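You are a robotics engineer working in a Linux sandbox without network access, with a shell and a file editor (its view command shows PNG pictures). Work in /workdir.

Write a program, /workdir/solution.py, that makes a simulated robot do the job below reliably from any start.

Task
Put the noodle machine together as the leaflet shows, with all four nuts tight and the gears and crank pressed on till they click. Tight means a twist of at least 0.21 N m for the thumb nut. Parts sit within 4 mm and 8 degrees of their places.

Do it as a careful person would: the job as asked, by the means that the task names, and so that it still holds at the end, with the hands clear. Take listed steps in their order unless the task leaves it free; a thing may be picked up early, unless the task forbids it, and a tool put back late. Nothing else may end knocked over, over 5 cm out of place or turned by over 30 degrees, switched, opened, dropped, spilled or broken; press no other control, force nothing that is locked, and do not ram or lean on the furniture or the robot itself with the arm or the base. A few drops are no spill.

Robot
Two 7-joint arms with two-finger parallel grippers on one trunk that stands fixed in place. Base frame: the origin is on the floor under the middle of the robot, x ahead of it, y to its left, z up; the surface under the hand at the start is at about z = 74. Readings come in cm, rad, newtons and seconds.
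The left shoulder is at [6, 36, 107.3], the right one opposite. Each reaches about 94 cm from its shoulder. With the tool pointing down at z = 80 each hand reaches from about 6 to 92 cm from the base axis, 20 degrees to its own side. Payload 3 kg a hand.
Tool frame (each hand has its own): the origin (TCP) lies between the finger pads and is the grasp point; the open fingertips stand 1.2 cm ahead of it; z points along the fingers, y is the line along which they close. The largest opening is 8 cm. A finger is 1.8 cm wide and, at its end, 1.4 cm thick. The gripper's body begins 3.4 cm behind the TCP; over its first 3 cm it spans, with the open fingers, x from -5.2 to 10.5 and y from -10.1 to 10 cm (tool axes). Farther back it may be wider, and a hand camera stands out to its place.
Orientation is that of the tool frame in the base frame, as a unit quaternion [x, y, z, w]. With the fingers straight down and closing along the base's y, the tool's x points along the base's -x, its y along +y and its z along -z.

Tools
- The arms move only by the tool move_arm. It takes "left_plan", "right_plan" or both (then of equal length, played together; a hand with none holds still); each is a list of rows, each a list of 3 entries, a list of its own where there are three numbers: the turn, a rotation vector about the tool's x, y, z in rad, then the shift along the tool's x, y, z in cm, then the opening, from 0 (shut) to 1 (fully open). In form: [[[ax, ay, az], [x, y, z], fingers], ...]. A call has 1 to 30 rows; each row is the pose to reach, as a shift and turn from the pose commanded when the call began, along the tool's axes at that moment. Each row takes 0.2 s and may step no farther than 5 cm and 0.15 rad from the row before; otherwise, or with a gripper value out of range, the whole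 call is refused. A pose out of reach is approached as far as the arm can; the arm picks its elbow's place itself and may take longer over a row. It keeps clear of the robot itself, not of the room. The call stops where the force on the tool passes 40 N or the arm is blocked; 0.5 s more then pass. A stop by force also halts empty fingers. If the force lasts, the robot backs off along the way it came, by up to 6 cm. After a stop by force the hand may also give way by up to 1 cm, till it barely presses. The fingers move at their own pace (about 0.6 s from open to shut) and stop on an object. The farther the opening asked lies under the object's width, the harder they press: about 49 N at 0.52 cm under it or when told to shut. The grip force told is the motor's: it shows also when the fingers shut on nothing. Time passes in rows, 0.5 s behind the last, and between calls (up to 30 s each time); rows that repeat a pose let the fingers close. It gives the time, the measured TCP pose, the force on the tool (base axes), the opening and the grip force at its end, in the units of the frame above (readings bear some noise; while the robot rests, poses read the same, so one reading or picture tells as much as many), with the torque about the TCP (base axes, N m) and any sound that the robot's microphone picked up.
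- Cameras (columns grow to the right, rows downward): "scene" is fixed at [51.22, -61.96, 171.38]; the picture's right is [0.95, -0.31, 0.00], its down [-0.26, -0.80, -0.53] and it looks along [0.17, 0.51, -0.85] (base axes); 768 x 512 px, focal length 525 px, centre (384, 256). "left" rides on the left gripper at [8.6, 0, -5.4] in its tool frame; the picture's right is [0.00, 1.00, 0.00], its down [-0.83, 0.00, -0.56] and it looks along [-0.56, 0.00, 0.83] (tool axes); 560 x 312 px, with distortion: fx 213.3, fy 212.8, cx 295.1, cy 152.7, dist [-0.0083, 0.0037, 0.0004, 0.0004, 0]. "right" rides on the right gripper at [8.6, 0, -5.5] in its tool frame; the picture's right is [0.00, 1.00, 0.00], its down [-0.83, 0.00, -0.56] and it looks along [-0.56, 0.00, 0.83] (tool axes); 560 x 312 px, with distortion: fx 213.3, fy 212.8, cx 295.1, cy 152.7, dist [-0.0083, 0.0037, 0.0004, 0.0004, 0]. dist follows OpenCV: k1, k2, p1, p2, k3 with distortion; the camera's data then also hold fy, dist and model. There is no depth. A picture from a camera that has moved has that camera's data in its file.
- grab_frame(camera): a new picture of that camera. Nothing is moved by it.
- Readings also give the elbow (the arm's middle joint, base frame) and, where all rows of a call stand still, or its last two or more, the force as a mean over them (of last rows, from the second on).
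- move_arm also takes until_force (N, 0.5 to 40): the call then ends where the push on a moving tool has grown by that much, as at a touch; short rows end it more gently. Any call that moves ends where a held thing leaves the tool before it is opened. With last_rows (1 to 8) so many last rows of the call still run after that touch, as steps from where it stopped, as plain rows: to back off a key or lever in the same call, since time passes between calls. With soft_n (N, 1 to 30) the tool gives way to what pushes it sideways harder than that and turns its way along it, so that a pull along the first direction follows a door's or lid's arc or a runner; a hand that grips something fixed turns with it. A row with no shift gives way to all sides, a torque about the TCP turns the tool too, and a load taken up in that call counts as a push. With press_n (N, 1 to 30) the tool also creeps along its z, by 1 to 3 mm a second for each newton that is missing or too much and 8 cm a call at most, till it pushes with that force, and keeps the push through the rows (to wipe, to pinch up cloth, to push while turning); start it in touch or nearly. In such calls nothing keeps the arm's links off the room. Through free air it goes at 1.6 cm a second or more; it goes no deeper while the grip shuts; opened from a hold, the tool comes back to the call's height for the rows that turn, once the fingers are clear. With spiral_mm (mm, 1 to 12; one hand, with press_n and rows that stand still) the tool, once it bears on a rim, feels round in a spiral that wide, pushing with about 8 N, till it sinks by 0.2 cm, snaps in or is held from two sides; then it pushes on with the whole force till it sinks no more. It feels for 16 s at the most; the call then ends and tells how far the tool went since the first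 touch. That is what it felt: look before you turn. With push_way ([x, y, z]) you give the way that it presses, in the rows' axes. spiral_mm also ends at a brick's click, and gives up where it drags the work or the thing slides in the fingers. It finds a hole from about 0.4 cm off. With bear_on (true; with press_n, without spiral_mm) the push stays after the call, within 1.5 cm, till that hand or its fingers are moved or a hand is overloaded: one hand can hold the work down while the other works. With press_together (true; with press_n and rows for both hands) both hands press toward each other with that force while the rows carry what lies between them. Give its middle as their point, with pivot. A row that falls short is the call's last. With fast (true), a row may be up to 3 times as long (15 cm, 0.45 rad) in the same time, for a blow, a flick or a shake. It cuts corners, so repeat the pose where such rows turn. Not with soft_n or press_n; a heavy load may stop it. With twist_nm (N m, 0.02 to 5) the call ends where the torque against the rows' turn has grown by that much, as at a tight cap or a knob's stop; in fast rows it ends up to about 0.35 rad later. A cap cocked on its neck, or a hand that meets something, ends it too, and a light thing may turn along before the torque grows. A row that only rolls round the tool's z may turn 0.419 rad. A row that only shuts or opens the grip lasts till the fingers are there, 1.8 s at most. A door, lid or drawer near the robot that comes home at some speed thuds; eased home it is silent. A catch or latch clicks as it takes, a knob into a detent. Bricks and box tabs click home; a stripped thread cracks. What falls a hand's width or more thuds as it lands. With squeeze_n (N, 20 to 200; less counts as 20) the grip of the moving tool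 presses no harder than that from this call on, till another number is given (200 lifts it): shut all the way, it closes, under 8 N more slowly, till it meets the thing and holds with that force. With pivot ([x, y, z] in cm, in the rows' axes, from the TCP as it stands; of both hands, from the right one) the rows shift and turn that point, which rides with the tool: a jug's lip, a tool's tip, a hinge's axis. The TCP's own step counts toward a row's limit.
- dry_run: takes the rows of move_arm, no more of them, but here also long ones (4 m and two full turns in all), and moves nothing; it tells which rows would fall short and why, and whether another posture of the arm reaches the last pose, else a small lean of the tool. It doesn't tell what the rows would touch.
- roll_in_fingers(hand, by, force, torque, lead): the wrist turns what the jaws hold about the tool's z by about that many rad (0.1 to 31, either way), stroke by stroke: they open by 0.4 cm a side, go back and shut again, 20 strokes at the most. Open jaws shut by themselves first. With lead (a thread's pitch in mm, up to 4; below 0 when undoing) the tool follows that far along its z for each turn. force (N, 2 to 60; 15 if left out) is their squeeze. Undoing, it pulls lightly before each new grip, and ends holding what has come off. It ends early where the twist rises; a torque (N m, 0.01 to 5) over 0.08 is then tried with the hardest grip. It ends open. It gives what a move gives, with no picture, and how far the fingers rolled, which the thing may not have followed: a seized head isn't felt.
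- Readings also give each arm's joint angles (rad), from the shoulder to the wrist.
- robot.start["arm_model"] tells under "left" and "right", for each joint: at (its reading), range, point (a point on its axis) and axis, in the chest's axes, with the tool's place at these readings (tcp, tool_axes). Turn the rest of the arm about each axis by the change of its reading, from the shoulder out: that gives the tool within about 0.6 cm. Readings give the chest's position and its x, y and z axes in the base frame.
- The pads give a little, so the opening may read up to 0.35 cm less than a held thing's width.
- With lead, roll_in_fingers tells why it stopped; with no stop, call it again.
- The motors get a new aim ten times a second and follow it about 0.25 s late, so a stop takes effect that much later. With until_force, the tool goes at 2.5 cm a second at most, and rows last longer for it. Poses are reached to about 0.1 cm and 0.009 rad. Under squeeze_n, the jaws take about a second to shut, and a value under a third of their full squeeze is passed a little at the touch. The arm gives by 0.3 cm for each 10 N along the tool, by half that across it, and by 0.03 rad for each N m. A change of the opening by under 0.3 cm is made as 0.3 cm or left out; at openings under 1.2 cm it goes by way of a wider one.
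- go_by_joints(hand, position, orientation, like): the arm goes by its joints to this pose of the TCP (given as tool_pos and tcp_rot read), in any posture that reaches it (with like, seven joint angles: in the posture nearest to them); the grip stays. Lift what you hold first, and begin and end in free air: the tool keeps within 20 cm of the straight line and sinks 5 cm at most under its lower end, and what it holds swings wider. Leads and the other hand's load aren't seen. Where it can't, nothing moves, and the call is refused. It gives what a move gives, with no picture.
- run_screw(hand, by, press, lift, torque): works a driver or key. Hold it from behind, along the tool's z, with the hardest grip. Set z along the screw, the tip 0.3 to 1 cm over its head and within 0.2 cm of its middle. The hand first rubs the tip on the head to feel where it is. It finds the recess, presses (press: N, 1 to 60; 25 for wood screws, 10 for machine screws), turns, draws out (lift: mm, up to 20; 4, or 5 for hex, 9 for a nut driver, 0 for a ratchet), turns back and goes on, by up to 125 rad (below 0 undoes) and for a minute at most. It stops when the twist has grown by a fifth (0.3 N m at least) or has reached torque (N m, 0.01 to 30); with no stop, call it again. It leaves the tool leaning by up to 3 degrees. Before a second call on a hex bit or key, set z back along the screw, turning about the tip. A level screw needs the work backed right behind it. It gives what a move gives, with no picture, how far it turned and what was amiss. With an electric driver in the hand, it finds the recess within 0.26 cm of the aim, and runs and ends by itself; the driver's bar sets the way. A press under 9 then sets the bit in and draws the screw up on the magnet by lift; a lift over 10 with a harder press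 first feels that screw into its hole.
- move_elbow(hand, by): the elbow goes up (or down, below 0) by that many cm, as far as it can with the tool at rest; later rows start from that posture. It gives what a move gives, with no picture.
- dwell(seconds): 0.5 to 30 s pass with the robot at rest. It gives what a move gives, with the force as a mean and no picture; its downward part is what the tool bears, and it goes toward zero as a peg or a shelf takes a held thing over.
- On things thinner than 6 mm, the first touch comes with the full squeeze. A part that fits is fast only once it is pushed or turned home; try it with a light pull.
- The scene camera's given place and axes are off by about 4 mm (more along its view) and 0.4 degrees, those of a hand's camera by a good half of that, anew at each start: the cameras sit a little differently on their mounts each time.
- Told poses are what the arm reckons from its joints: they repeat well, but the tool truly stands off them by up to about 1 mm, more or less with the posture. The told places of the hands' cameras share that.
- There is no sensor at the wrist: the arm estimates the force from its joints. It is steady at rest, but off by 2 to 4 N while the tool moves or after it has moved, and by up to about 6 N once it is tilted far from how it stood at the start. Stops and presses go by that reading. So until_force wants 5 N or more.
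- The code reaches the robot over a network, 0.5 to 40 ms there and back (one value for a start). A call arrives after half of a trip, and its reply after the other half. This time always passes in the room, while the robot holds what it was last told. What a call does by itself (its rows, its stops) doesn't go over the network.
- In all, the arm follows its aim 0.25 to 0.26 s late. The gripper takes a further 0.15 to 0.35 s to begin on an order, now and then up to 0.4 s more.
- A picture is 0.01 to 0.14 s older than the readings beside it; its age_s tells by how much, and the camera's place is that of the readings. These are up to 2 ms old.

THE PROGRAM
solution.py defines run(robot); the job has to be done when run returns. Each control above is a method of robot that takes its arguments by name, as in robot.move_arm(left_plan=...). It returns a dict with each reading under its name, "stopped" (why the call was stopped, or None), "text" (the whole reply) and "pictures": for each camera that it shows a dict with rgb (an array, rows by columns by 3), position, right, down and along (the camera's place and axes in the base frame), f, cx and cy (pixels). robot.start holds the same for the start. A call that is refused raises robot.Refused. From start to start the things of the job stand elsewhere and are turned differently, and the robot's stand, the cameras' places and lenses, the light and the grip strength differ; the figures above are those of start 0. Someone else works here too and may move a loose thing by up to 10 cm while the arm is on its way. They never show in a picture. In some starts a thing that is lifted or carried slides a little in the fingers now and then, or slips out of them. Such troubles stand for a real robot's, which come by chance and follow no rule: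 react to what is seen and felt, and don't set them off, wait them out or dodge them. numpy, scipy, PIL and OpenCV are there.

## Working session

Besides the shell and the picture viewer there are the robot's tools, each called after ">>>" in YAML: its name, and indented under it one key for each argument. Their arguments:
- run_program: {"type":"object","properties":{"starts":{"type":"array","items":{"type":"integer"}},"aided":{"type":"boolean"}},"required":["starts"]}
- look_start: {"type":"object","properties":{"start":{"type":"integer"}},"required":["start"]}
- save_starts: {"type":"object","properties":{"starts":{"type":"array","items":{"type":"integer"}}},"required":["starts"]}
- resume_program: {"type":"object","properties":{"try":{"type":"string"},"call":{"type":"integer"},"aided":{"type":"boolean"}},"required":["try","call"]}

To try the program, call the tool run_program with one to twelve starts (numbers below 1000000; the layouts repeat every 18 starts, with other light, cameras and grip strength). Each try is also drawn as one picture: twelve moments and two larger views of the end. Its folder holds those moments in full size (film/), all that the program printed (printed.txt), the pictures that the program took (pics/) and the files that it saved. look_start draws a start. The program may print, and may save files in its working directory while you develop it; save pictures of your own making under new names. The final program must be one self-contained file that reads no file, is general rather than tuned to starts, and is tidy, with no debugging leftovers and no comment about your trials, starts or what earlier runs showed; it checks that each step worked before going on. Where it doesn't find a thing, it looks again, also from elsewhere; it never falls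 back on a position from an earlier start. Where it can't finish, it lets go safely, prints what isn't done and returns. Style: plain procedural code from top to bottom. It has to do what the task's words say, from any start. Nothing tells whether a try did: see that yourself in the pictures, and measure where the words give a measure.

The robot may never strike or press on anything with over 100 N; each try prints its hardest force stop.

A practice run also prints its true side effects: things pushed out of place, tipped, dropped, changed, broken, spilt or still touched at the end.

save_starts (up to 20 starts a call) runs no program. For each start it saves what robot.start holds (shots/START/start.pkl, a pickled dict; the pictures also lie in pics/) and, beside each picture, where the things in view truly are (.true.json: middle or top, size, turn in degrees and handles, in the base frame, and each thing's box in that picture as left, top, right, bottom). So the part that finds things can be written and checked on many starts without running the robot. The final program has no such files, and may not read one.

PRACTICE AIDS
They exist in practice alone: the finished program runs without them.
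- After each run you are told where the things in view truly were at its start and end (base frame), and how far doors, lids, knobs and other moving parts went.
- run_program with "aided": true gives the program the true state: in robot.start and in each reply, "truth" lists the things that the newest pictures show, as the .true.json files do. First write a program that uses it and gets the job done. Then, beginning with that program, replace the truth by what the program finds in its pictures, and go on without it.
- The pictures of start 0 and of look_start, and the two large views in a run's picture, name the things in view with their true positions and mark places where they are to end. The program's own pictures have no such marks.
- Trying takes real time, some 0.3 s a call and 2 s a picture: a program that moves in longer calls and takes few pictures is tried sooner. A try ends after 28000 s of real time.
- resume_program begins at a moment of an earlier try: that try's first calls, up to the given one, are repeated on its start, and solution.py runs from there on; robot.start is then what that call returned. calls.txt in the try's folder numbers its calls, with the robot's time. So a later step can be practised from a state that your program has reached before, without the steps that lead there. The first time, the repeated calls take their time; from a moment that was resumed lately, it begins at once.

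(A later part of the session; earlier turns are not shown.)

```bash
cd /workdir/dev; cat src/40_planning.py
```

```text
# ------------------------------------------------------------------ what is known

STATE = {}      # the robot, its last readings, the frame's pose, the hand at work and its load
HANDS = {}      # per hand: its lens, the frame's pose as it sees it, and the opening asked
PARTS = []      # each: kind, model, pose T (None while lost or held), and whether it is fitted


def table():
    return STATE['frame'][2, 3]


def others(part):
    """The frame and every other part whose place is known, as models with poses."""
    return [(FRAME, STATE['frame'])] + [(other['model'], other['T']) for other in PARTS
                                        if other is not part and other['T'] is not None]


def blockers(part):
    return [moved(T, model['solids']) for model, T in others(part)]


def obstacles(part):
    points = np.vstack([apply(T, model['skin']) for model, T in others(part)])
    return points[points[:, 2] > table() + 0.3]


def middle_of(model, T):
    return apply(T, model['skin'].mean(0))


# ------------------------------------------------------------------ reach and room

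STANDOFF = 7            # a part is looked at from this far back along the tool
HAND_SKIN = skin(HAND, 1.2)


def slack(hand, T):
    """How much farther the arm could stretch at a pose of the tool."""
    wrist = T[:3, 3] - 20.7 * T[:3, 2] - SHOULDERS[hand]
    along = wrist @ T[:3, 2]
    return 71.9 - np.hypot(along, np.linalg.norm(wrist - along * T[:3, 2]) - 8.8)


def attitude(hand, T):
    """The tool's tilt from straight down (x, y) and its yaw, in rad and without a jump within the
    wrist's range, and how far that yaw lies from the middle of the range."""
    tilt = unit(np.array([T[1, 2], -T[0, 2], 0])) * np.arccos(np.clip(-T[2, 2], -1, 1))
    level = nudge(np.r_[0, 0, 0, -tilt]) @ T @ DOWN
    out = unit((T[:3, 3] - SHOULDERS[hand])[:2])
    middle = np.arctan2(out[1], out[0]) + (0.785 if hand == 'right' else -0.785) - 0.7 * tilt[:2] @ out
    off = (np.arctan2(level[1, 0], level[0, 0]) - middle + np.pi) % (2 * np.pi) - np.pi
    return np.r_[tilt[:2], middle + off], off


def gap(solids, T, points):
    """The room, up to 2 cm, between solids at a pose and the table or any of the points."""
    solids = moved(T, solids)
    reach = (np.abs(solids[:, 3:12].reshape(-1, 3, 3)) * solids[:, None, 12:15]).sum(2)
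    rods = solids[:, 15] > 0
    slope = np.abs(solids[rods, 11])
    reach[rods, 2] = solids[rods, 14] * slope + solids[rods, 12] * np.sqrt(1 - np.minimum(slope, 1) ** 2)
    low, high = (solids[:, :3] - reach).min(0), (solids[:, :3] + reach).max(0)
    if low[2] < table():
        return low[2] - table()
    points = points[points[:, 2] > low[2] - 2]
    points = points[((points > low - 2) & (points < high + 2)).all(1)]
    return min(2, low[2] - table(), distance(solids, points).min(initial=2))


def strain(hand, T):
    """What a pose of the tool costs the arm; endless where it is out of reach."""
    if T[2, 2] > 0.05:
        return np.inf
    spare = slack(hand, T)
    if spare < 0.15 or slack(hand, T @ shift(z=-STANDOFF)) < -0.4:
        return np.inf
    turn, off = attitude(hand, T)
    return max(0, 1 - spare) + 0.3 * np.hypot(*turn[:2]) + 0.1 * off ** 2 if abs(off) < 2.75 else np.inf


def crowding(T, width, points, place):
    """What it costs that the hand comes close to things on its way in; endless where it hits."""
    tips = np.vstack([fingers(width), fingers(width + (RELEASE if 'way' in place else PLAY))])
    way, cost = place.get('way', -STANDOFF * T[:3, 2]), 0
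    for back in (0, 0.35, 0.7, 1):
        for solids, least, ample in ((tips, 0.03, 0.3), (HAND, 0.2, 1.2)):
            room = gap(solids, pose(back * way) @ T, points)
            if room < least:
                return np.inf
            cost = max(cost, 3 * max(0, 1 - room / ample) ** 2)
    return cost


# ------------------------------------------------------------------ planning a carry
# A place is a dict with the part's pose T there; a seat also has its way out.
# A carry tells the part, the hand, the grasp, the tool's poses to take and to leave it, and the goal.

def best_hold(hand, part, grasp, place, points):
    """The cheapest pose of the tool that holds the part at a place with a grasp, and its cost.
    It is kept with the place, since that is tried with many others."""
    if (hand, id(grasp)) not in place:
        options = [(pose(drop * UP) @ place['T'] @ turn @ grasp['tool'], drop)
                   for turn in place.get('turns', part['model']['turns']) for drop in place.get('drops', [0])]
        costs = [strain(hand, T) + 1.5 * drop if abs(T[2, 1]) < 0.6 or 'way' in place else np.inf
                 for T, drop in options]
        best = np.inf, None
        for index in np.argsort(costs):
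            if costs[index] < best[0]:
                cost = costs[index] + crowding(options[index][0], grasp['width'], points, place)
                best = (cost, options[index][0]) if cost < best[0] else best
        place[hand, id(grasp)] = best
    return place[hand, id(grasp)]


def hands_at(place):
    return [hand for hand in SHOULDERS if np.linalg.norm((place['T'][:3, 3] - SHOULDERS[hand])[:2]) < 94]


def best_carry(part, grasps, start, goal, points, limit=np.inf):
    """The cheapest carry with one hand from one place to another, or None."""
    best = None
    for grasp in grasps:
        for hand in sorted(set(hands_at(start)) & set(hands_at(goal))):
            cost = grasp['cost'] + (0.3 if hand != STATE['hand'] else 0)
            for place in sorted((start, goal), key=lambda place: 'spare' in place):
                allowed = cost < limit and (grasp['seats'] or 'way' not in goal)
                cost += best_hold(hand, part, grasp, place, points)[0] if allowed else np.inf
            if cost < limit:
                limit = cost
                best = dict(part=part, hand=hand, grasp=grasp, take=start[hand, id(grasp)][1],
                            leave=goal[hand, id(grasp)][1], goal=goal, cost=cost)
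    return best


def holds_at(part, grasps, place, points):
    """The ways to hold a part at a place, the cheapest first: cost, hand, grasp and pose."""
    holds = [(hand, grasp, *best_hold(hand, part, grasp, place, points))
             for hand in hands_at(place) for grasp in grasps if grasp['seats'] or 'way' not in place]
    return sorted(((cost + grasp['cost'], hand, grasp, T) for hand, grasp, cost, T in holds if cost < np.inf),
                  key=lambda hold: hold[0])


def hands_fit(giver_width, taker_width, taker):
    """Whether two hands keep clear of each other as they meet and part; the taker's pose is
    given in the giver's axes."""
    tips = skin(whole_hand(taker_width)[len(HAND):], 0.4)
    for T in (taker, taker @ shift(z=-2), shift(z=2) @ taker):
        for points, least in ((HAND_SKIN, 0.7), (tips, 0.3)):
            if distance(whole_hand(giver_width), apply(T, points)).min() < least:
                return False
    return True


def meeting(part, giver, taker, points):
    """A pose beside the frame for the giving hand at which the other can take the pose taker,
    given in its axes; or None."""
    side = np.sign(SHOULDERS[giver][1])
    other, solids = 'right' if giver == 'left' else 'left', whole_hand(8)
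    spot = STATE['frame'][:3, 3] + (-7, 19 * np.sign(part['T'][1, 3] - STATE['frame'][1, 3]), 0)
    for height in range(16, 32, 2):
        options = [pose(spot + height * UP) @ spin('x', -side * tilt) @ DOWN @ spin('z', roll)
                   for tilt in (90, 75, 60, 45) for roll in range(0, 360, 15)]
        options = [(strain(giver, T) + strain(other, T @ taker), T) for T in options
                   if side * (T @ taker)[1, 2] > 0.5]
        for cost, T in sorted(options, key=lambda option: option[0]):
            if cost < 2 and all(gap(solids, at @ shift(z=back), points) > 1.4
                                for at in (T, T @ taker) for back in (0, -STANDOFF)):
                return T
    return None


def best_hand_over(part, start, goal, points):
    """A carry in which one hand picks the part up and the other takes it from the far side."""
    model, options = part['model'], []
    for first in holds_at(part, model['pinches'], start, points)[:30]:
        for second in holds_at(part, model['grasps'], goal, points)[:20]:
            for turn in model['turns'][::len(model['turns']) // 4 or 1] if first[1] != second[1] else ():
                taker = inverse(first[2]['tool']) @ turn @ second[2]['tool']
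                if taker[2, 2] < 0.05:
                    options.append((first[0] + second[0] + 2 * (1 + taker[2, 2]), first, second, taker))
    for cost, (_, giver, pinch, take), (_, hand, grasp, leave), taker in sorted(options, key=lambda o: o[0])[:200]:
        T = meeting(part, giver, taker, points) if hands_fit(pinch['width'], grasp['width'], taker) else None
        if T is not None:
            return dict(part=part, hand=hand, grasp=grasp, take=T @ taker, leave=leave, goal=goal, cost=cost + 3,
                        giver=dict(part=part, hand=giver, grasp=pinch, take=take, leave=T))
    return None


def where_it_lies(part, T):
    """A strap may be taken with the hand leaning across it, for it rolls flat in the pads."""
    place = dict(T=T)
    if part['kind'] == 'strap' and T[2, 2] > 0.7:
        place['turns'] = [turn @ shift(z=0.4) @ spin('x', lean) @ shift(z=-0.4)
                          for turn in TWO_WAYS for lean in range(-20, 21, 2)]
    return place


def spare_places(part, rest, near, points, room=1.5):
    """Free places for the part on the table among the other parts, the nearest to a point first."""
    spots = lattice(np.arange(50, 96, 2.0), np.arange(-60, 61, 2.0))
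    spots = spots[[cv2.pointPolygonTest(STATE['bare'], tuple(spot), False) >= 0 for spot in spots]]
    repeats = len(part['model']['turns']) if abs(rest[2, 2]) > 0.99 else 1
    for x, y in sorted(spots, key=lambda spot: np.linalg.norm(spot - near[:2])):
        for yaw in range(0, 360 // repeats, 45):
            T = shift(x, y, table()) @ spin('z', yaw) @ rest
            if gap(part['model']['solids'], shift(z=2) @ T, points + 2 * UP) > room:
                yield dict(where_it_lies(part, T), spare=True)


def cheapest(carries):
    return min(filter(None, carries), key=lambda carry: carry['cost'], default=None)


def plan_by_table(part, start, seat, points, limit):
    """The first leg of a way to the seat on which the part is set down and taken anew."""
    grasps, best, tried = part['model']['grasps'], None, 0
    if not holds_at(part, grasps, start, points) or not holds_at(part, grasps, seat, points):
        return None
    for spare in islice(spare_places(part, part['model']['upright'], part['T'][:3, 3], points), 1200):
        second = best_carry(part, grasps, spare, seat, points, limit)
        first = second and best_carry(part, grasps, start, spare, points, limit - second['cost'])
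        if first:
            limit = first['cost'] + second['cost']
            best = dict(first, cost=limit)
        tried += best is not None
        if tried > 25:
            break
    return best


def plan_rescue(part, start, seat, points):
    """A carry that brings a fallen part upright, or at least to where that can be done."""
    model, handy = part['model'], apply(STATE['frame'], (-9, -19, 0))
    uprights = list(islice(spare_places(part, model['upright'], handy, points, 1.9), 8))

    def righting(place):
        options = [best_carry(part, model['pinches'], place, goal, points) for goal in uprights]
        return cheapest(options) or next(filter(None, (
            best_hand_over(part, place, goal, points) for goal in uprights + [seat])), None)

    if not holds_at(part, model['pinches'], start, points):
        return None
    as_it_lies = pose(-middle_of(model, part['T']) * (1, 1, 0) - table() * UP) @ part['T']
    spares = islice(spare_places(part, as_it_lies, handy, points, 1.9), 16)
    shifts = filter(None, (best_carry(part, model['pinches'], start, spare, points) for spare in spares))
    return righting(start) or next((carry for carry in shifts if righting(carry['goal'])), None)


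def plan(parts, seat):
    """Choose among like parts and plan the next carry: straight to the seat if that is easy."""
    cases = [(part, where_it_lies(part, part['T']), dict(seat), obstacles(part)) for part in parts]
    best = None
    for part, *case in cases:
        best = best_carry(part, part['model']['grasps'], *case, best['cost'] if best else np.inf) or best
    if best is None or best['cost'] > 6:
        for case in cases:
            best = plan_by_table(*case, best['cost'] if best else np.inf) or best
    return best or cheapest(plan_rescue(*case) for case in cases)


def seat_of(kind, T, way):
    """A roller may be let go a little over its seat, where the fingers have more room."""
    seat = dict(T=STATE['frame'] @ T, way=STATE['frame'][:3, :3] @ (way + 1.2 * unit(way)))
    if 'roller' in kind:
        seat['drops'] = np.arange(0, 2.1, 0.25)
    return seat
```

```bash
cd /workdir/dev; cat src/50_moving.py src/60_finding.py src/70_job.py
```

```text
# ------------------------------------------------------------------ moving

class Mishap(Exception):
    """Something has not worked out, so the step has to be tried anew."""


def call(name, **arguments):
    try:
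        reply = getattr(STATE['robot'], name)(**arguments)
    except STATE['robot'].Refused as refusal:
        raise Mishap(refusal)
    STATE['readings'].update(reply)
    STATE['clicked'] |= 'snap' in reply['text']
    return reply


def reading(hand, name):
    return np.array(STATE['readings'][f'{hand}_{name}'])


def tool(hand):
    return pose(reading(hand, 'tool_pos'), Rotation.from_quat(reading(hand, 'tcp_rot')).as_matrix())


def look(hand):
    shot = call('grab_frame', camera=hand)['pictures'][hand]
    return make_picture(shot, reading(hand, 'tool_pos'), reading(hand, 'grip_width'), HANDS[hand]['lens'])


def play(hand, steps, **options):
    """One call of the arm, with poses given from where the tool stands."""
    rows = [[rotvec(T).tolist(), T[:3, 3].tolist(), HANDS[hand]['opening'] / 8] for T in steps]
    return call('move_arm', **{hand + '_plan': rows}, **options)


def set_fingers(hand, opening):
    HANDS[hand]['opening'] = float(np.clip(opening, 0, 8))
    play(hand, [np.eye(4)] * 3, squeeze_n=60)


def follow(hand, path, **options):
    """Take the tool along poses. Returns why it did not get to the last one, or None."""
    for first in range(0, len(path), 20):
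        stretch = path[first:first + 20]
        stopped = play(hand, [inverse(tool(hand)) @ T for T in stretch], **options)['stopped']
        off, turned = apart(tool(hand), stretch[-1])
        if stopped or off > 0.8 or turned > 2:
            return stopped or 'the arm fell short'
    return None


def between(hand, start, goal, step):
    """Poses on the straight way to a goal, turning the way round that the wrist can."""
    a, b = attitude(hand, start)[0], attitude(hand, goal)[0]
    count, path = int(max(apart(start, goal)[0] / step, np.linalg.norm(b - a) / 0.11)) + 1, []
    for share in np.arange(1, count) / count:
        tilt_x, tilt_y, yaw = a + share * (b - a)
        position = start[:3, 3] + share * (goal - start)[:3, 3]
        path.append(nudge(np.r_[position, tilt_x, tilt_y, 0]) @ spin('z', np.degrees(yaw)) @ DOWN)
    return path + [goal]


def within_reach(hand, T):
    for _ in range(100):
        if slack(hand, T) > 0.5:
            break
        T = pose(-0.1 * unit((T[:3, 3] - SHOULDERS[hand]) * (1, 1, 0))) @ T
    return T


def move(hand, goal, step=1.5):
    """Go straight to a pose through free air."""
    stopped = follow(hand, between(hand, tool(hand), goal, step) + [goal] * 2)
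    if stopped:
        raise Mishap(stopped)


def feel(hand, goal, force=8, step=0.4):
    """Go gently toward a pose until the hand touches something. Returns how far short it stays."""
    way = unit((goal - tool(hand))[:3, 3])
    follow(hand, between(hand, tool(hand), goal, step) + [goal] * 2, until_force=force)
    return (goal - tool(hand))[:3, 3] @ way


def push(hand, way, force, **options):
    """Press along a direction of the room. Returns the robot's reply."""
    return play(hand, [np.eye(4)] * 8, press_n=force, push_way=(way @ tool(hand)[:3, :3]).tolist(), **options)


def go(hand, goal, opening=None):
    """Rise, travel and sink to a pose, no higher than it takes to clear everything on the way."""
    if hand != STATE['hand']:
        park()
        STATE['hand'] = hand
    if opening is not None:
        HANDS[hand]['opening'] = opening
    start, load, points = tool(hand), STATE['load'], obstacles(None)
    solids = np.vstack([HAND, fingers(HANDS[hand]['opening']), fingers(reading(hand, 'grip_width'))])
    if load:
        solids = np.vstack([solids, moved(load['held'], load['model']['solids'])])
    for height in table() + np.arange(7, 32, 1.5):
        up, over = [within_reach(hand, shift(z=max(0, height - T[2, 3])) @ T) for T in (start, goal)]
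        if all(gap(solids, within_reach(hand, T), points) > 1.4 for T in [up] + between(hand, up, over, 1.5)):
            break
    path = between(hand, start, up, 2) + [up] + [within_reach(hand, T) for T in between(hand, up, over, 4)]
    stopped = follow(hand, path + [over] + between(hand, over, goal, 2) + [goal] * 2)
    if stopped:
        raise Mishap(stopped)


def park():
    """Take the hand at work out of the way."""
    hand = STATE['hand']
    go(hand, shift(50, 42 * np.sign(SHOULDERS[hand][1]), table() + 34) @ DOWN)


def viewpoint(hand, target, away, yaw, lean):
    """The pose of the tool from which its camera looks at a point."""
    turn = spin('z', yaw) @ spin('y', -lean) @ DOWN
    return pose(target) @ turn @ LENS @ shift(z=-away) @ inverse(CAMERAS[hand])


def look_from(hand, poses):
    pictures = []
    for T in poses:
        go(hand, within_reach(hand, T), opening=8)
        pictures.append(look(hand))
    return pictures


# ------------------------------------------------------------------ finding the things

AREAS = {'right': (52, -58, 98, 0), 'left': (52, 5, 98, 50)}
SEEN = 0.45             # a part counts as seen where this share of its edges shows


def table_views(hand):
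    y = 28 * np.sign(SHOULDERS[hand][1])
    return [shift(x, y, table() + height) @ spin('y', tilt) @ DOWN
            for x, height, tilt in ((66, 30, 15), (64, 18, 15), (78, 18, 5))]


def survey(hand):
    """Picture the table and the frame, and calibrate the hand's camera on the frame."""
    side, lens = np.sign(SHOULDERS[hand][1]), HANDS[hand]['lens']
    pictures = look_from(hand, table_views(hand))
    for x, y in ((66, 4), (60, 12), (72, -4)):
        views = pictures + look_from(hand, [shift(x, side * y, table() + 30) @ spin('y', 15) @ DOWN])
        lens['mount'] = CAMERAS[hand]
        lens['mount'] = find_mount(views)
        frame = guess_frame([views[0], views[-1]], STATE['frame'])
        middle = apply(frame, (-1.5, 0, 8))
        views += look_from(hand, [viewpoint(hand, middle + (0, 3, 0), away, side * yaw, lean) for away, yaw, lean in (
            (22, 0, 15), (21, 0, -30), (22, -90, -20), (24, -90, 15), (22, 70, -15))])
        HANDS[hand]['frame'], merit = calibrate(views, frame)
        note(f'survey {hand} {merit:.2f}', HANDS[hand]['frame'])
        if merit > 0.5:
            return pictures
    raise Mishap('the frame is not to be found')


def spot(parts, pictures, area):
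    """Give lost parts the best sightings in an area that no other part accounts for."""
    kinds, found = [part['kind'] for part in parts], []
    for kind in sorted(set(kinds)):
        found += sightings(kind, pictures, area, table(), blockers(None), kinds.count(kind))
    for merit, kind, T in sorted(found, key=lambda entry: -entry[0]):
        lost = [part for part in parts if part['kind'] == kind and part['T'] is None]
        if lost and merit > SEEN and not any(overlap(MODELS[kind], T, *other) for other in others(None)):
            lost[0]['T'] = T
            note(f'spotted {kind} {merit:.2f}', T)


def find_everything():
    """Find the frame and the parts. The table is known to be bare between the small parts."""
    pictures = {hand: survey(hand) for hand in ('right', 'left')}
    STATE['frame'] = HANDS['right']['frame']
    long_parts = [part for part in PARTS if lies_raised(part['kind'])]
    small_parts = [part for part in PARTS if not lies_raised(part['kind'])]
    spot(long_parts, pictures['left'], AREAS['left'])
    spot(small_parts, pictures['right'], AREAS['right'])
    corners = [part['T'][:3, 3] for part in small_parts if part['T'] is not None]
    corners += list(apply(STATE['frame'], lattice((-11.5, 15), span(9.8), [0])))
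    STATE['bare'] = cv2.convexHull(np.float32(corners)[:, :2].copy())


def search(part):
    """Look for a lost part: round where it was last, then all over the table."""
    hand, last = STATE['hand'], part.get('last')
    rounds = [(side, table_views(side), AREAS[side]) for side in sorted(AREAS, key=lambda side: side != hand)]
    if last is not None:
        views = [viewpoint(hand, (*last[:2, 3], table() + 2), away, yaw, -15)
                 for away, yaw in ((30, 0), (24, 40), (24, -40))]
        rounds.insert(0, (hand, views, (*(last[:2, 3] - 15), *(last[:2, 3] + 15))))
    for hand, views, area in rounds:
        pictures = look_from(hand, views)
        [note(f"search {part['kind']}", None, picture) for picture in pictures]
        spot([part], pictures, area)
        if part['T'] is not None:
            return
    part['given up'] = True
    print(f"a {part['kind']} is not to be found")


def lose(part, last, why):
    part.update(T=None, last=last)
    raise Mishap(why)


def look_closely(hand, part):
    """Measure a resting part once more, just before taking it. Returns how far it was off."""
    picture, before = look(hand), part['T']
    T, merit = fit_about(part['model'], before, [picture], (1.2, 1.2, 0.1, 0.5, 0.5, 15), blockers(part), AROUND)
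    note(f"close {part['kind']} {merit:.2f}", inverse(before) @ T, picture, T)
    if merit < SEEN:
        lose(part, before, 'it is not where it was')
    part['T'] = T
    return apart(before, T)[0]


SLIDES = [shift(x=x, z=z) @ spin('y', angle) for x, z, angle in (
    (0.6, 0, 0), (-0.6, 0, 0), (0, 0.5, 0), (0, 0, 7), (0, 0, -7), (0, 0, 16), (0, 0, -16))]


def measure_load(hand):
    """Measure how the held part sits in the fingers, where it may have slid or turned.
    The grooves in the pads hold an upright round part in their middle."""
    part, picture = STATE['load'], look(hand)
    centred = part['model']['turns'] is ROUND and abs(part['held'][2, 2]) > 0.99
    T, merit = fit_about(part['model'], picture['tool'] @ part['held'], [picture],
                         (0.04 if centred else 0.5, 0.05, 0.3, 0.7, 4, 0.7), blockers(part),
                         SLIDES[2 * centred:], picture['tool'])
    note(f"held {part['kind']} {merit:.2f}", inverse(picture['tool']) @ T @ inverse(part['held']), picture, T)
    if merit > 0.3:
        part['held'] = inverse(picture['tool']) @ T


def is_seated(hand, part):
    """Whether a picture shows the part in its seat."""
    picture = look(hand)
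    T, merit = fit(part['model'], part['T'], [picture], (0.5, 0.5, 0.5, 4, 4, 4), blockers(part))
    note(f"seat {part['kind']} {merit:.2f}", inverse(part['T']) @ T, picture, T)
    return True
# ------------------------------------------------------------------ handling the parts

def holds(hand, part):
    return -0.45 < reading(hand, 'grip_width') - part['width'] < 0.3 and reading(hand, 'grip_width') > 0.15


def check_grip(hand):
    if not holds(hand, STATE['load']):
        raise Mishap('it has slipped')


def take(carry):
    """Look at the part from close by, take it and lift it. Returns the carry as it came about."""
    part = carry['part']
    for _ in range(4):
        go(carry['hand'], within_reach(carry['hand'], carry['take'] @ shift(z=-STANDOFF)),
           carry['grasp']['width'] + PLAY)
        off, before = look_closely(carry['hand'], part), carry
        carry = best_carry(part, where_it_lies(part, part['T']), carry['goal'], obstacles(part))
        if carry is None:
            raise Mishap('it cannot be taken as planned')
        if off < 0.8 and carry['hand'] == before['hand']:
            break
    hand, grasp, above = carry['hand'], carry['grasp'], carry['take'] @ shift(z=-STANDOFF)
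    if grasp is not before['grasp'] or apart(above, tool(hand))[1] > 10:
        go(hand, within_reach(hand, above), grasp['width'] + PLAY)
    if feel(hand, carry['take'] @ shift(z=-3.5)) > 0.3 or feel(hand, carry['take']) > 0.3:
        raise Mishap('the fingers met something on the way down')
    set_fingers(hand, 0)
    part.update(home=part['T'], T=None, held=inverse(grasp['tool']), width=grasp['width'])
    note(f"gripped {reading(hand, 'finger_force')}", inverse(carry['take']) @ tool(hand))
    if not holds(hand, part):
        set_fingers(hand, max(grasp['width'], reading(hand, 'grip_width')) + PLAY)
        lose(part, part['home'], 'the fingers did not close on it as they should')
    STATE['load'] = part
    move(hand, shift(z=3) @ tool(hand), 0.8)
    check_grip(hand)
    return carry


def release(hand, T, play):
    """Leave the load at a pose."""
    part, STATE['load'] = STATE['load'], None
    part['T'] = T
    set_fingers(hand, part['width'] + play)


def draw_back(hand):
    move(hand, tool(hand) @ shift(z=-2.5), 0.8)
    move(hand, within_reach(hand, tool(hand) @ shift(z=2.5 - STANDOFF)))


def set_down(hand, T):
    """Stand the load on the table, or lay it back on its rest."""
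    part = STATE['load']
    go(hand, within_reach(hand, shift(z=4) @ T @ inverse(part['held'])))
    check_grip(hand)
    measure_load(hand)
    move(hand, within_reach(hand, shift(z=1.5) @ T @ inverse(part['held'])))
    feel(hand, shift(z=-0.3) @ T @ inverse(part['held']), force=6, step=0.15)
    release(hand, T, PLAY)
    draw_back(hand)


def drag_nearer(part):
    """Draw a strap that lies out of reach along its rest, with the shut fingertips on its top."""
    hand = min(SHOULDERS, key=lambda hand: np.linalg.norm(part['T'][:3, 3] - SHOULDERS[hand]))
    for looked in (False, True):
        out = part['T'][:3, 1] * np.sign(part['T'][:3, 1] @ (part['T'][:3, 3] - SHOULDERS[hand]))
        top = pose(apply(part['T'], (0, 0, 0.8)) - 0.2 * out) @ spin('z', np.degrees(np.arctan2(out[1], out[0])))
        touches = [top @ spin('y', -lean) @ spin('z', 180) @ DOWN @ shift(0.9, 0, -1.2) for lean in (40, 45, 50, 55)]
        touch = next((T for T in touches if slack(hand, T) > 0.5), touches[-1])
        if not looked:
            go(hand, within_reach(hand, shift(z=3) @ touch @ shift(z=-5)), 8)
            look_closely(hand, part)
    set_fingers(hand, 0)
    move(hand, shift(z=1.5) @ touch)
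    feel(hand, shift(z=-0.3) @ touch, force=6, step=0.15)
    step = -out @ tool(hand)[:3, :3]
    play(hand, [pose(step * 0.45 * k) for k in range(1, 11)], press_n=7, push_way=(-UP @ tool(hand)[:3, :3]).tolist())
    part['T'] = pose(out * ((tool(hand) - touch)[:3, 3] @ out)) @ part['T']
    move(hand, shift(z=4) @ tool(hand))


# How far over its seat a part stops when it is merely put on, and how much more it may be.
STOPS = {'roller': (0, 0.6), 'keeper': (0, 0.25), 'strap': (0, 0.25), 'nut': (0.68, 0.25),
         'gear': (0, 0.6), 'crank': (0, 0.6), 'chute': (0, 0.3)}


def insert(carry):
    """Feel the load into its seat. After a miss, measure it again and aim a little to the side."""
    hand, part, way = carry['hand'], carry['part'], carry['goal']['way']
    out, (stop, leeway) = unit(way), STOPS[part['kind'].split()[-1]]
    goal = HANDS[hand]['frame'] @ inverse(STATE['frame']) @ carry['leave'] @ inverse(carry['grasp']['tool'])
    across = np.array([unit(np.cross(out, axis)) for axis in ((1, 0, 0), np.cross(out, (1, 0, 0)))])
    go(hand, within_reach(hand, pose(way) @ goal @ inverse(part['held'])))
    for aside in ((0, 0), (0, 0), (0.12, 0), (-0.12, 0), (0, 0.12), (0, -0.12)):
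        check_grip(hand)
        measure_load(hand)
        target = pose(stop * out + aside @ across) @ goal @ inverse(part['held'])
        move(hand, pose(way - (stop + 0.6) * out) @ target)
        beyond = 0 if 'roller' in part['kind'] else 0.25
        short = feel(hand, pose(-beyond * out) @ target, force=7, step=0.3) - beyond
        check_grip(hand)
        note(f'short {short:.2f}', inverse(target) @ tool(hand))
        if short > leeway and 'roller' not in part['kind']:
            push(hand, -out, 10, spiral_mm=2)
            short = (tool(hand) - target)[:3, 3] @ out
            note(f'spiral {short:.2f}', inverse(target) @ tool(hand))
        if short < leeway:
            return goal
        move(hand, pose(way - (stop + short) * out) @ tool(hand), 0.5)
    raise Mishap('it does not go into its seat')


def press_home(hand, way):
    """Press a gear or the crank on, harder and harder, until it clicks."""
    for force in (15, 23, 30):
        if not STATE['clicked']:
            push(hand, -unit(way), force)
            note(f'pressed {force}', tool(hand))
    if not STATE['clicked']:
        feel(hand, pose(-2 * unit(way)) @ tool(hand), force=40, step=0.1)
    if not STATE['clicked']:
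        print('no click')


PITCH = 0.1 / (2 * np.pi)       # how far a nut sinks for each rad


def turn_nut(nut, by, torque):
    """Turn a nut on by an angle in rad, or till the twist reaches a torque; tells if it has."""
    hand = nut['hand']
    grip = nut['grip'] @ shift(z=-nut['proud'])
    grip = grip @ spin('z', np.degrees(attitude(hand, grip)[1] - 1.5))
    HANDS[hand]['opening'] = 4
    if apart(tool(hand), grip)[0] > 1:
        go(hand, within_reach(hand, grip @ shift(z=-3)))
    move(hand, grip, 0.6)
    reply = call('roll_in_fingers', hand=hand, by=by, lead=1, torque=torque, force=30)
    note(f"turned {by} {torque} {reply['stopped']} {attitude(hand, tool(hand))[1]:.2f}", inverse(grip) @ tool(hand))
    nut['proud'] = max(0, nut['proud'] - PITCH * float(re.search(r'rolled: (\S+)', reply['text'])[1]))
    return 'twist' in (reply['stopped'] or '')


def tighten_nuts():
    """Make both nuts of a strap snug and only then tight, since one alone would tilt the strap."""
    nuts = [part for part in PARTS if part['kind'] == 'nut' and part['fitted']]
    for side in SIDES:
        pair = [nut for nut in nuts if side * apply(inverse(STATE['frame']), nut['T'][:3, 3])[1] > 0]
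        for nut, torque in [(nut, torque) for torque in (0.08, 0.32) for nut in pair]:
            nut['tight'] = any(turn_nut(nut, 12, torque) for _ in range(4)) and torque > 0.21
            move(nut['hand'], within_reach(nut['hand'], tool(nut['hand']) @ shift(z=-4)))


def fit_part(carry):
    hand, part, seat = carry['hand'], carry['part'], carry['goal']
    STATE['clicked'] = False
    goal = insert(carry)
    seated = pose((seat['T'] - goal)[:3, 3] * UP) @ goal
    if 'gear' in part['kind'] or part['kind'] == 'crank':
        press_home(hand, seat['way'])
    release(hand, seated, RELEASE)
    if part['kind'] == 'nut':
        part.update(hand=hand, grip=goal @ carry['grasp']['tool'], proud=STOPS['nut'][0])
        set_fingers(hand, 4)
        for _ in range(3):
            turn_nut(part, 12, 0.08)
    draw_back(hand)
    part['fitted'] = is_seated(hand, part)


def recover():
    """After a mishap: put back what is still held, and get the hand into free air."""
    for _ in range(3):
        hand, part = STATE['hand'], STATE['load']
        try:
            if part and holds(hand, part):
                return set_down(hand, part['home'])
            if part:
                part['last'], STATE['load'] = tool(hand), None
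            return move(hand, within_reach(hand, tool(hand) @ shift(z=-4)))
        except Mishap as mishap:
            print(f'while making good: {mishap}')


def do_step(kind, local, way):
    """Fit one more part of a kind, by way of the table where it has to be. Tells if it worked."""
    parts = [part for part in PARTS if part['kind'] == kind and not part['fitted']]
    for _ in range(8):
        try:
            for part in parts:
                if part['T'] is None and not part.get('given up'):
                    search(part)
            parts = [part for part in parts if part['T'] is not None]
            if not parts:
                return False
            carry = plan(parts, seat_of(kind, local, way))
            if carry is None and kind == 'strap':
                drag_nearer(min(parts, key=lambda part: part['T'][0, 3]))
            elif carry is None:
                print(f'{kind}: there is no way to take it')
                return False
            elif 'way' in carry['goal']:
                note(f"plan {kind} {carry['hand']} {carry['cost']:.1f}", carry['take'])
                fit_part(take(carry))
                if carry['part']['fitted']:
                    return True
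            else:
                note(f"relay {kind} {carry['hand']} {carry['cost']:.1f}", carry['leave'])
                carry = take(carry)
                set_down(carry['hand'], carry['leave'] @ inverse(carry['grasp']['tool']))
        except Mishap as mishap:
            print(f'{kind}: {mishap}')
            recover()
    return False


def begin(robot):
    STATE.update(robot=robot, readings=dict(robot.start), frame=shift(70, 0, 74), hand='left', load=None, clicked=False)
    HANDS.update({hand: dict(lens=dict(mount=CAMERAS[hand]), opening=8) for hand in SHOULDERS})
    PARTS[:] = [dict(kind=kind, model=MODELS[kind], T=None, fitted=False) for kind, _, _ in STEPS]


def run(robot):
    begin(robot)
    find_everything()
    for step in STEPS:
        if step[0] == 'red gear':
            tighten_nuts()
        if not do_step(*step):
            break
    park()
```

```bash
cd /workdir; cat dev/t17.py; cat dev/pv.py; cat dev/lg.sh; cat dev/ed.py; ls runs | tail -20; df -h /workdir | tail -1
```

```text
from ot import *
import sys,sol
LAY={**pickle.load(open('lay0.pkl','rb')),**pickle.load(open('lay1.pkl','rb'))}
def lean(T): return round(np.degrees(np.arccos(np.clip(-T[2,2],-1,1))))
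for s in eval(sys.argv[1]):
    STATE.update(frame=old_frame(s),hand='left');PARTS[:]=[dict(kind=k,model=MODELS[k],T=T if 'roller' not in k else pose(T[:3,3])@spin('z',yaw(T))@LYING,fitted=False) for q,k,T in LAY[s]]
    pts=np.vstack([p['T'][:2,3] for p in PARTS if 'roller' not in p['kind'] and p['kind']!='strap']+[apply(STATE['frame'],[(x,y,0) for x in(-11.5,15) for y in(-9.8,9.8)])[:,:2]])
    STATE['bare']=cv2.convexHull(pts.astype(np.float32));out=[];t0=time.time()
    for kind,T,way in STEPS:
        for it in range(3):
            t=time.time();seat=seat_of(kind,T,way);parts=[p for p in PARTS if p['kind']==kind and not p['fitted']]
            if kind=='strap':
                if len(parts)==1: parts[0]['T']=near
                else: parts=[min(parts,key=lambda p:p['T'][0,3])];near=parts[0]['T']
            b=plan(parts,seat)
            if b is None: out.append(f'{kind}: NONE at {[p["T"][:2,3] for p in parts]}');parts[0].update(T=seat['T'],fitted=True);break
            i=[j for j,g in enumerate(b['part']['model']['grasps']) if g is b['grasp']][0];c,P=b['goal'][b['hand'],i];STATE['hand']=b['hand']
            G=b['grasp']['tool'];d=(P@inverse(G))[2,3]-b['goal']['T'][2,3]
            out.append(f"{kind[:6]}{'>' if 'spare' in b['goal'] else ''} {b['hand'][0]} {b['cost']:.1f} L{lean(b['take'])}/{lean(P)}"+(f' d{d:.2f} o{G[2,3]:.1f}' if 'roller' in kind else '')+(f" {b['part']['T'][:2,3].round()}{b['goal']['T'][:2,3].round()}" if 'spare' in b['goal'] else '')+(f' {time.time()-t:.0f}s' if time.time()-t>3 else ''))
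            b['part']['T']=b['goal']['T']
            if 'spare' not in b['goal']: b['part']['fitted']=True;break
    print(s,round(time.time()-t0),'; '.join(out),flush=True)
"""pv.py RUN idxlist [ncols] [crop] : show the hook's saved pictures with the fitted model"""
from ot import *
import sys,glob
def get(run,i):
    d=pickle.load(open(f'/workdir/runs/{run}/dev/{i:03d}.pkl','rb'));d['picture']['image']=d['picture']['image'].astype(np.float32)
    d['kind']=next((k for k in MODELS if k in d['text']),None);return d
def restore(d):
    STATE.update(frame=d['frame'],hand=d['hand']);PARTS[:]=[dict(p,model=MODELS[p['kind']]) for p in d['parts']]
def show(d,label='',crop=True,s=2,T=None,size=(420,300)):
    im=canvas(d['picture'],s);T=d['T'] if T is None else T
    if T is not None:
        overlay(im,d['picture'],MODELS[d['kind']],T,s=s)
        if crop:
            c=(project(d['picture'],apply(inverse(camera(d['picture'])),[T[:3,3]]))[0][0]*s).astype(int)
            x=np.clip(c[0]-size[0]//2,0,im.shape[1]-size[0]);y=np.clip(c[1]-size[1]//2,0,im.shape[0]-size[1]);im=im[y:y+size[1],x:x+size[0]].copy()
    return vw.lab(im,f"{label} {d['text']}")
if __name__=='__main__':
    crop=len(sys.argv)<5
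    vw.tile([show(get(sys.argv[1],i),i,crop,2 if crop else 1) for i in eval(sys.argv[2])],int(sys.argv[3]))
#!/bin/sh
# lg.sh RUN from to : compact log
sed -e 's/the commanded pose is now the measured one//; s/(the readings are from after the stop)//; s/the force on the tool passed its limit at/FORCE/; s/stopped in row/row/; s/the held thing left the tool/LEFT/; s/ hand)//; s/  */ /g; s/\[ /[/g; s/ \]/]/g' /workdir/runs/$1/log.txt | sed -n "/$2/,/$3/p" | cut -c1-${4:-170}
def sub(path, old, new):
    path = '/workdir/dev/src/' + path if '/' not in path else path
    s = open(path).read(); assert s.count(old) == 1, (path, old[:70], s.count(old)); open(path, 'w').write(s.replace(old, new))
def cut(path, first, last, new):
    """replace from the start of `first` up to (not including) `last`"""
    path = '/workdir/dev/src/' + path if '/' not in path else path
    s = open(path).read(); assert s.count(first) == 1, (first, s.count(first)); a = s.index(first); b = s.index(last, a + 1) if last else len(s)
    open(path, 'w').write(s[:a] + new + s[b:])
014_start0
015_start0
016_start0
017_start0
018_start0
019_start0
020_start0
021_start0
021_start10
021_start3
022_start3
023_start3
024_start3
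025_start3
026_start19
026_start20
026_start22
026_start23
026_start24
026_start25
/dev/vda        252G  3.0G   79G   4% /
```

```bash
cd /workdir/runs; for r in 026_*; do echo $r; grep -c "not where it was" $r/log.txt; grep -h "turned 12 0.32" $r/log.txt | cut -c1-110 | awk '{print $1,$2,$6,$7,$8}' | tr '\n' ';'; echo; done; grep -h -i "crack" 026_*/log.txt | head -3; grep -h "roll_in_fingers" 026_start22/log.txt | tail -12 | cut -c1-250
```

```text
026_start19
1
[383 1596s] the twist at;[387 1618s] the twist at;[403 1700s] the twist at;[409 1730s] the twist at;
026_start20
2
[346 1471s] the twist at;[350 1504s] the twist at;[368 1616s] the twist at;[374 1645s] the twist at;
026_start22
1
[383 1519s] the twist at;[387 1583s] None -1.30 [;[390 1603s] the twist at;[407 1689s] the twist at;[413 1734s] the twist at;
026_start23
0
[434 1828s] the twist at;
026_start24
3
[419 1211s] the twist at;
026_start25
3
[382 1533s] the twist at;[386 1552s] the twist at;[402 1632s] the twist at;[408 1662s] the twist at;
   [362] roll_in_fingers [ 60.25 -10.53  88.93] [-1.5  0.6 -2. ] 4.23 fingers rolled: 12.008 | strokes: 5
   [365] roll_in_fingers [ 60.22 -10.52  88.62] [-2.   0.3 -0.9] 4.23 fingers rolled: 12.008 | strokes: 5
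   [368] roll_in_fingers [ 60.22 -10.56  88.53] [-0.2  0.2 -1.3] 4.23 fingers rolled: 12.008 | strokes: 7
   [375] roll_in_fingers [ 60.23 -10.52  88.39] [-1.7 -0.3 -0.3] 4.3 fingers rolled: 1.553 | strokes: 3 | stopped: the twist at the wrist rose to the torque asked for
   [379] roll_in_fingers [ 78.85 -10.53  88.43] [-2.2 -0.3 -1.5] 4.23 fingers rolled: 0.541 | strokes: 2 | stopped: the twist at the wrist rose to the torque asked for
   [383] roll_in_fingers [ 60.23 -10.56  88.39] [-1.4 -1.2 -0.7] 4.28 fingers rolled: 0.192 | strokes: 2 | stopped: the twist at the wrist rose to the torque asked for
   [387] roll_in_fingers [ 78.94 -10.57  88.48] [-1.   0.5 -0.7] 4.19 fingers rolled: 12.008 | strokes: 7
   [390] roll_in_fingers [ 78.82 -10.5   88.26] [-1.9  0.1 -1.2] 4.28 fingers rolled: 0.035 | strokes: 2 | stopped: the twist at the wrist rose to the torque asked for
   [396] roll_in_fingers [78.88  4.46 88.41] [-0.7 -0.3  0.3] 4.23 fingers rolled: 0.733 | strokes: 2 | stopped: the twist at the wrist rose to the torque asked for
   [402] roll_in_fingers [60.23  4.46 88.39] [-0.4  1.6 -1.8] 4.16 fingers rolled: 1.134 | strokes: 3 | stopped: the twist at the wrist rose to the torque asked for
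   [407] roll_in_fingers [78.94  4.47 88.44] [-1.7 -0.6  1.7] 4.16 fingers rolled: 0.017 | strokes: 2 | stopped: the twist at the wrist rose to the torque asked for
   [413] roll_in_fingers [60.25  4.44 88.44] [-1.1  1.4 -1.6] 4.28 fingers rolled: 4.712 | strokes: 4 | stopped: the twist at the wrist rose to the torque asked for
```

```bash
cd /workdir/runs; grep -h -B1 -A2 "pressed 30" 026_start19/log.txt | cut -c1-330 | head -30; grep -h "spiral_mm\|spiral " 026_start20/log.txt | head; grep -h -i "felt\|sank\|since the first" 026_*/log.txt | cut -c60-330 | sed 's/[0-9.-]\+/N/g' | sort | uniq -c | sort -rn | head
```

```text
   [469] move_arm [ 71.23 -13.49  81.47] [ -8.9 -29.1   4. ] 2.01 heard: snap
[469 1858s] pressed 30 [  71.23  -13.49   81.47  -67.52 -101.05  -86.06] w 2.01 
PRINT black gear: the arm fell short
[472 1863s] plan black gear right 1.7 [  71.16  -13.63   81.48  -66.5  -100.77  -86.6 ] w 2.61 
--
   [510] move_arm [ 66.68 -13.55  81.52] [-10.6 -29.5   6.7] 1.98 heard: snap
[510 1939s] pressed 30 [ 66.68 -13.55  81.52 -62.11 -97.43 -88.14] w 1.98 
PRINT small gear: the arm fell short
[513 1945s] plan small gear right 1.7 [ 66.61 -13.58  81.48 -61.77 -97.46 -88.16] w 2.58 
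[144 338s] spiral -0.03 [ 0.02  0.01  0.03  0.2  -0.83  0.57] w 2.08 
[201 460s] spiral 1.06 [-0.04  0.04 -1.06 -0.3  -0.01 -0.25] w 1.85 
[518 1958s] spiral 2.12 [-0.52 -0.06 -2.05  0.3  -0.37  1.47] w 2.0 
[523 1980s] spiral 2.14 [-0.65 -0.16 -2.04 -0.16 -0.47  1.1 ] w 2.0 
[528 2003s] spiral 2.28 [-1.18  0.06 -1.95  0.52 -0.04  0.82] w 2.0 
[533 2024s] spiral 2.37 [-1.17  0.03 -2.06 -1.07 -0.31 -1.09] w 2.0 
[538 2046s] spiral 2.36 [-1.27  0.12 -1.99 -0.66 -0.08 -0.15] w 2.0 
[543 2068s] spiral 2.38 [-1.33  0.06 -1.97 -1.44  0.19 -1.39] w 2.0 
[566 2135s] spiral 2.10 [-1.1  -0.15 -1.79 -0.04 -0.57  0.94] w 2.02 
[571 2157s] spiral 2.08 [-1.26  0.08 -1.66 -0.21 -0.21  0.42] w 2.02 
     65 N the right tool went since the first touch: [N, N, N]
      7 ] N the right tool went since the first touch: [N, N, N]
      4 N the right tool went since the first touch: [N, N, N] | stopped in row N (right hand): it sank and bears again, or is held from two sides; the commanded pose is now the measured one
      2  the right tool went since the first touch: [N, N, N] | stopped in row N (right hand): it sank and bears again, or is held from two sides; the commanded pose is now the measured one
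      2  the left tool went since the first touch: [N, N, N] | stopped in row N (left hand): it sank and bears again, or is held from two sides; the commanded pose is now the measured one
      1 N the left tool went since the first touch: [N, N, N] | stopped in row N (left hand): it sank and bears again, or is held from two sides; the commanded pose is now the measured one
      1  the right tool went since the first touch: [N, N, N]
```

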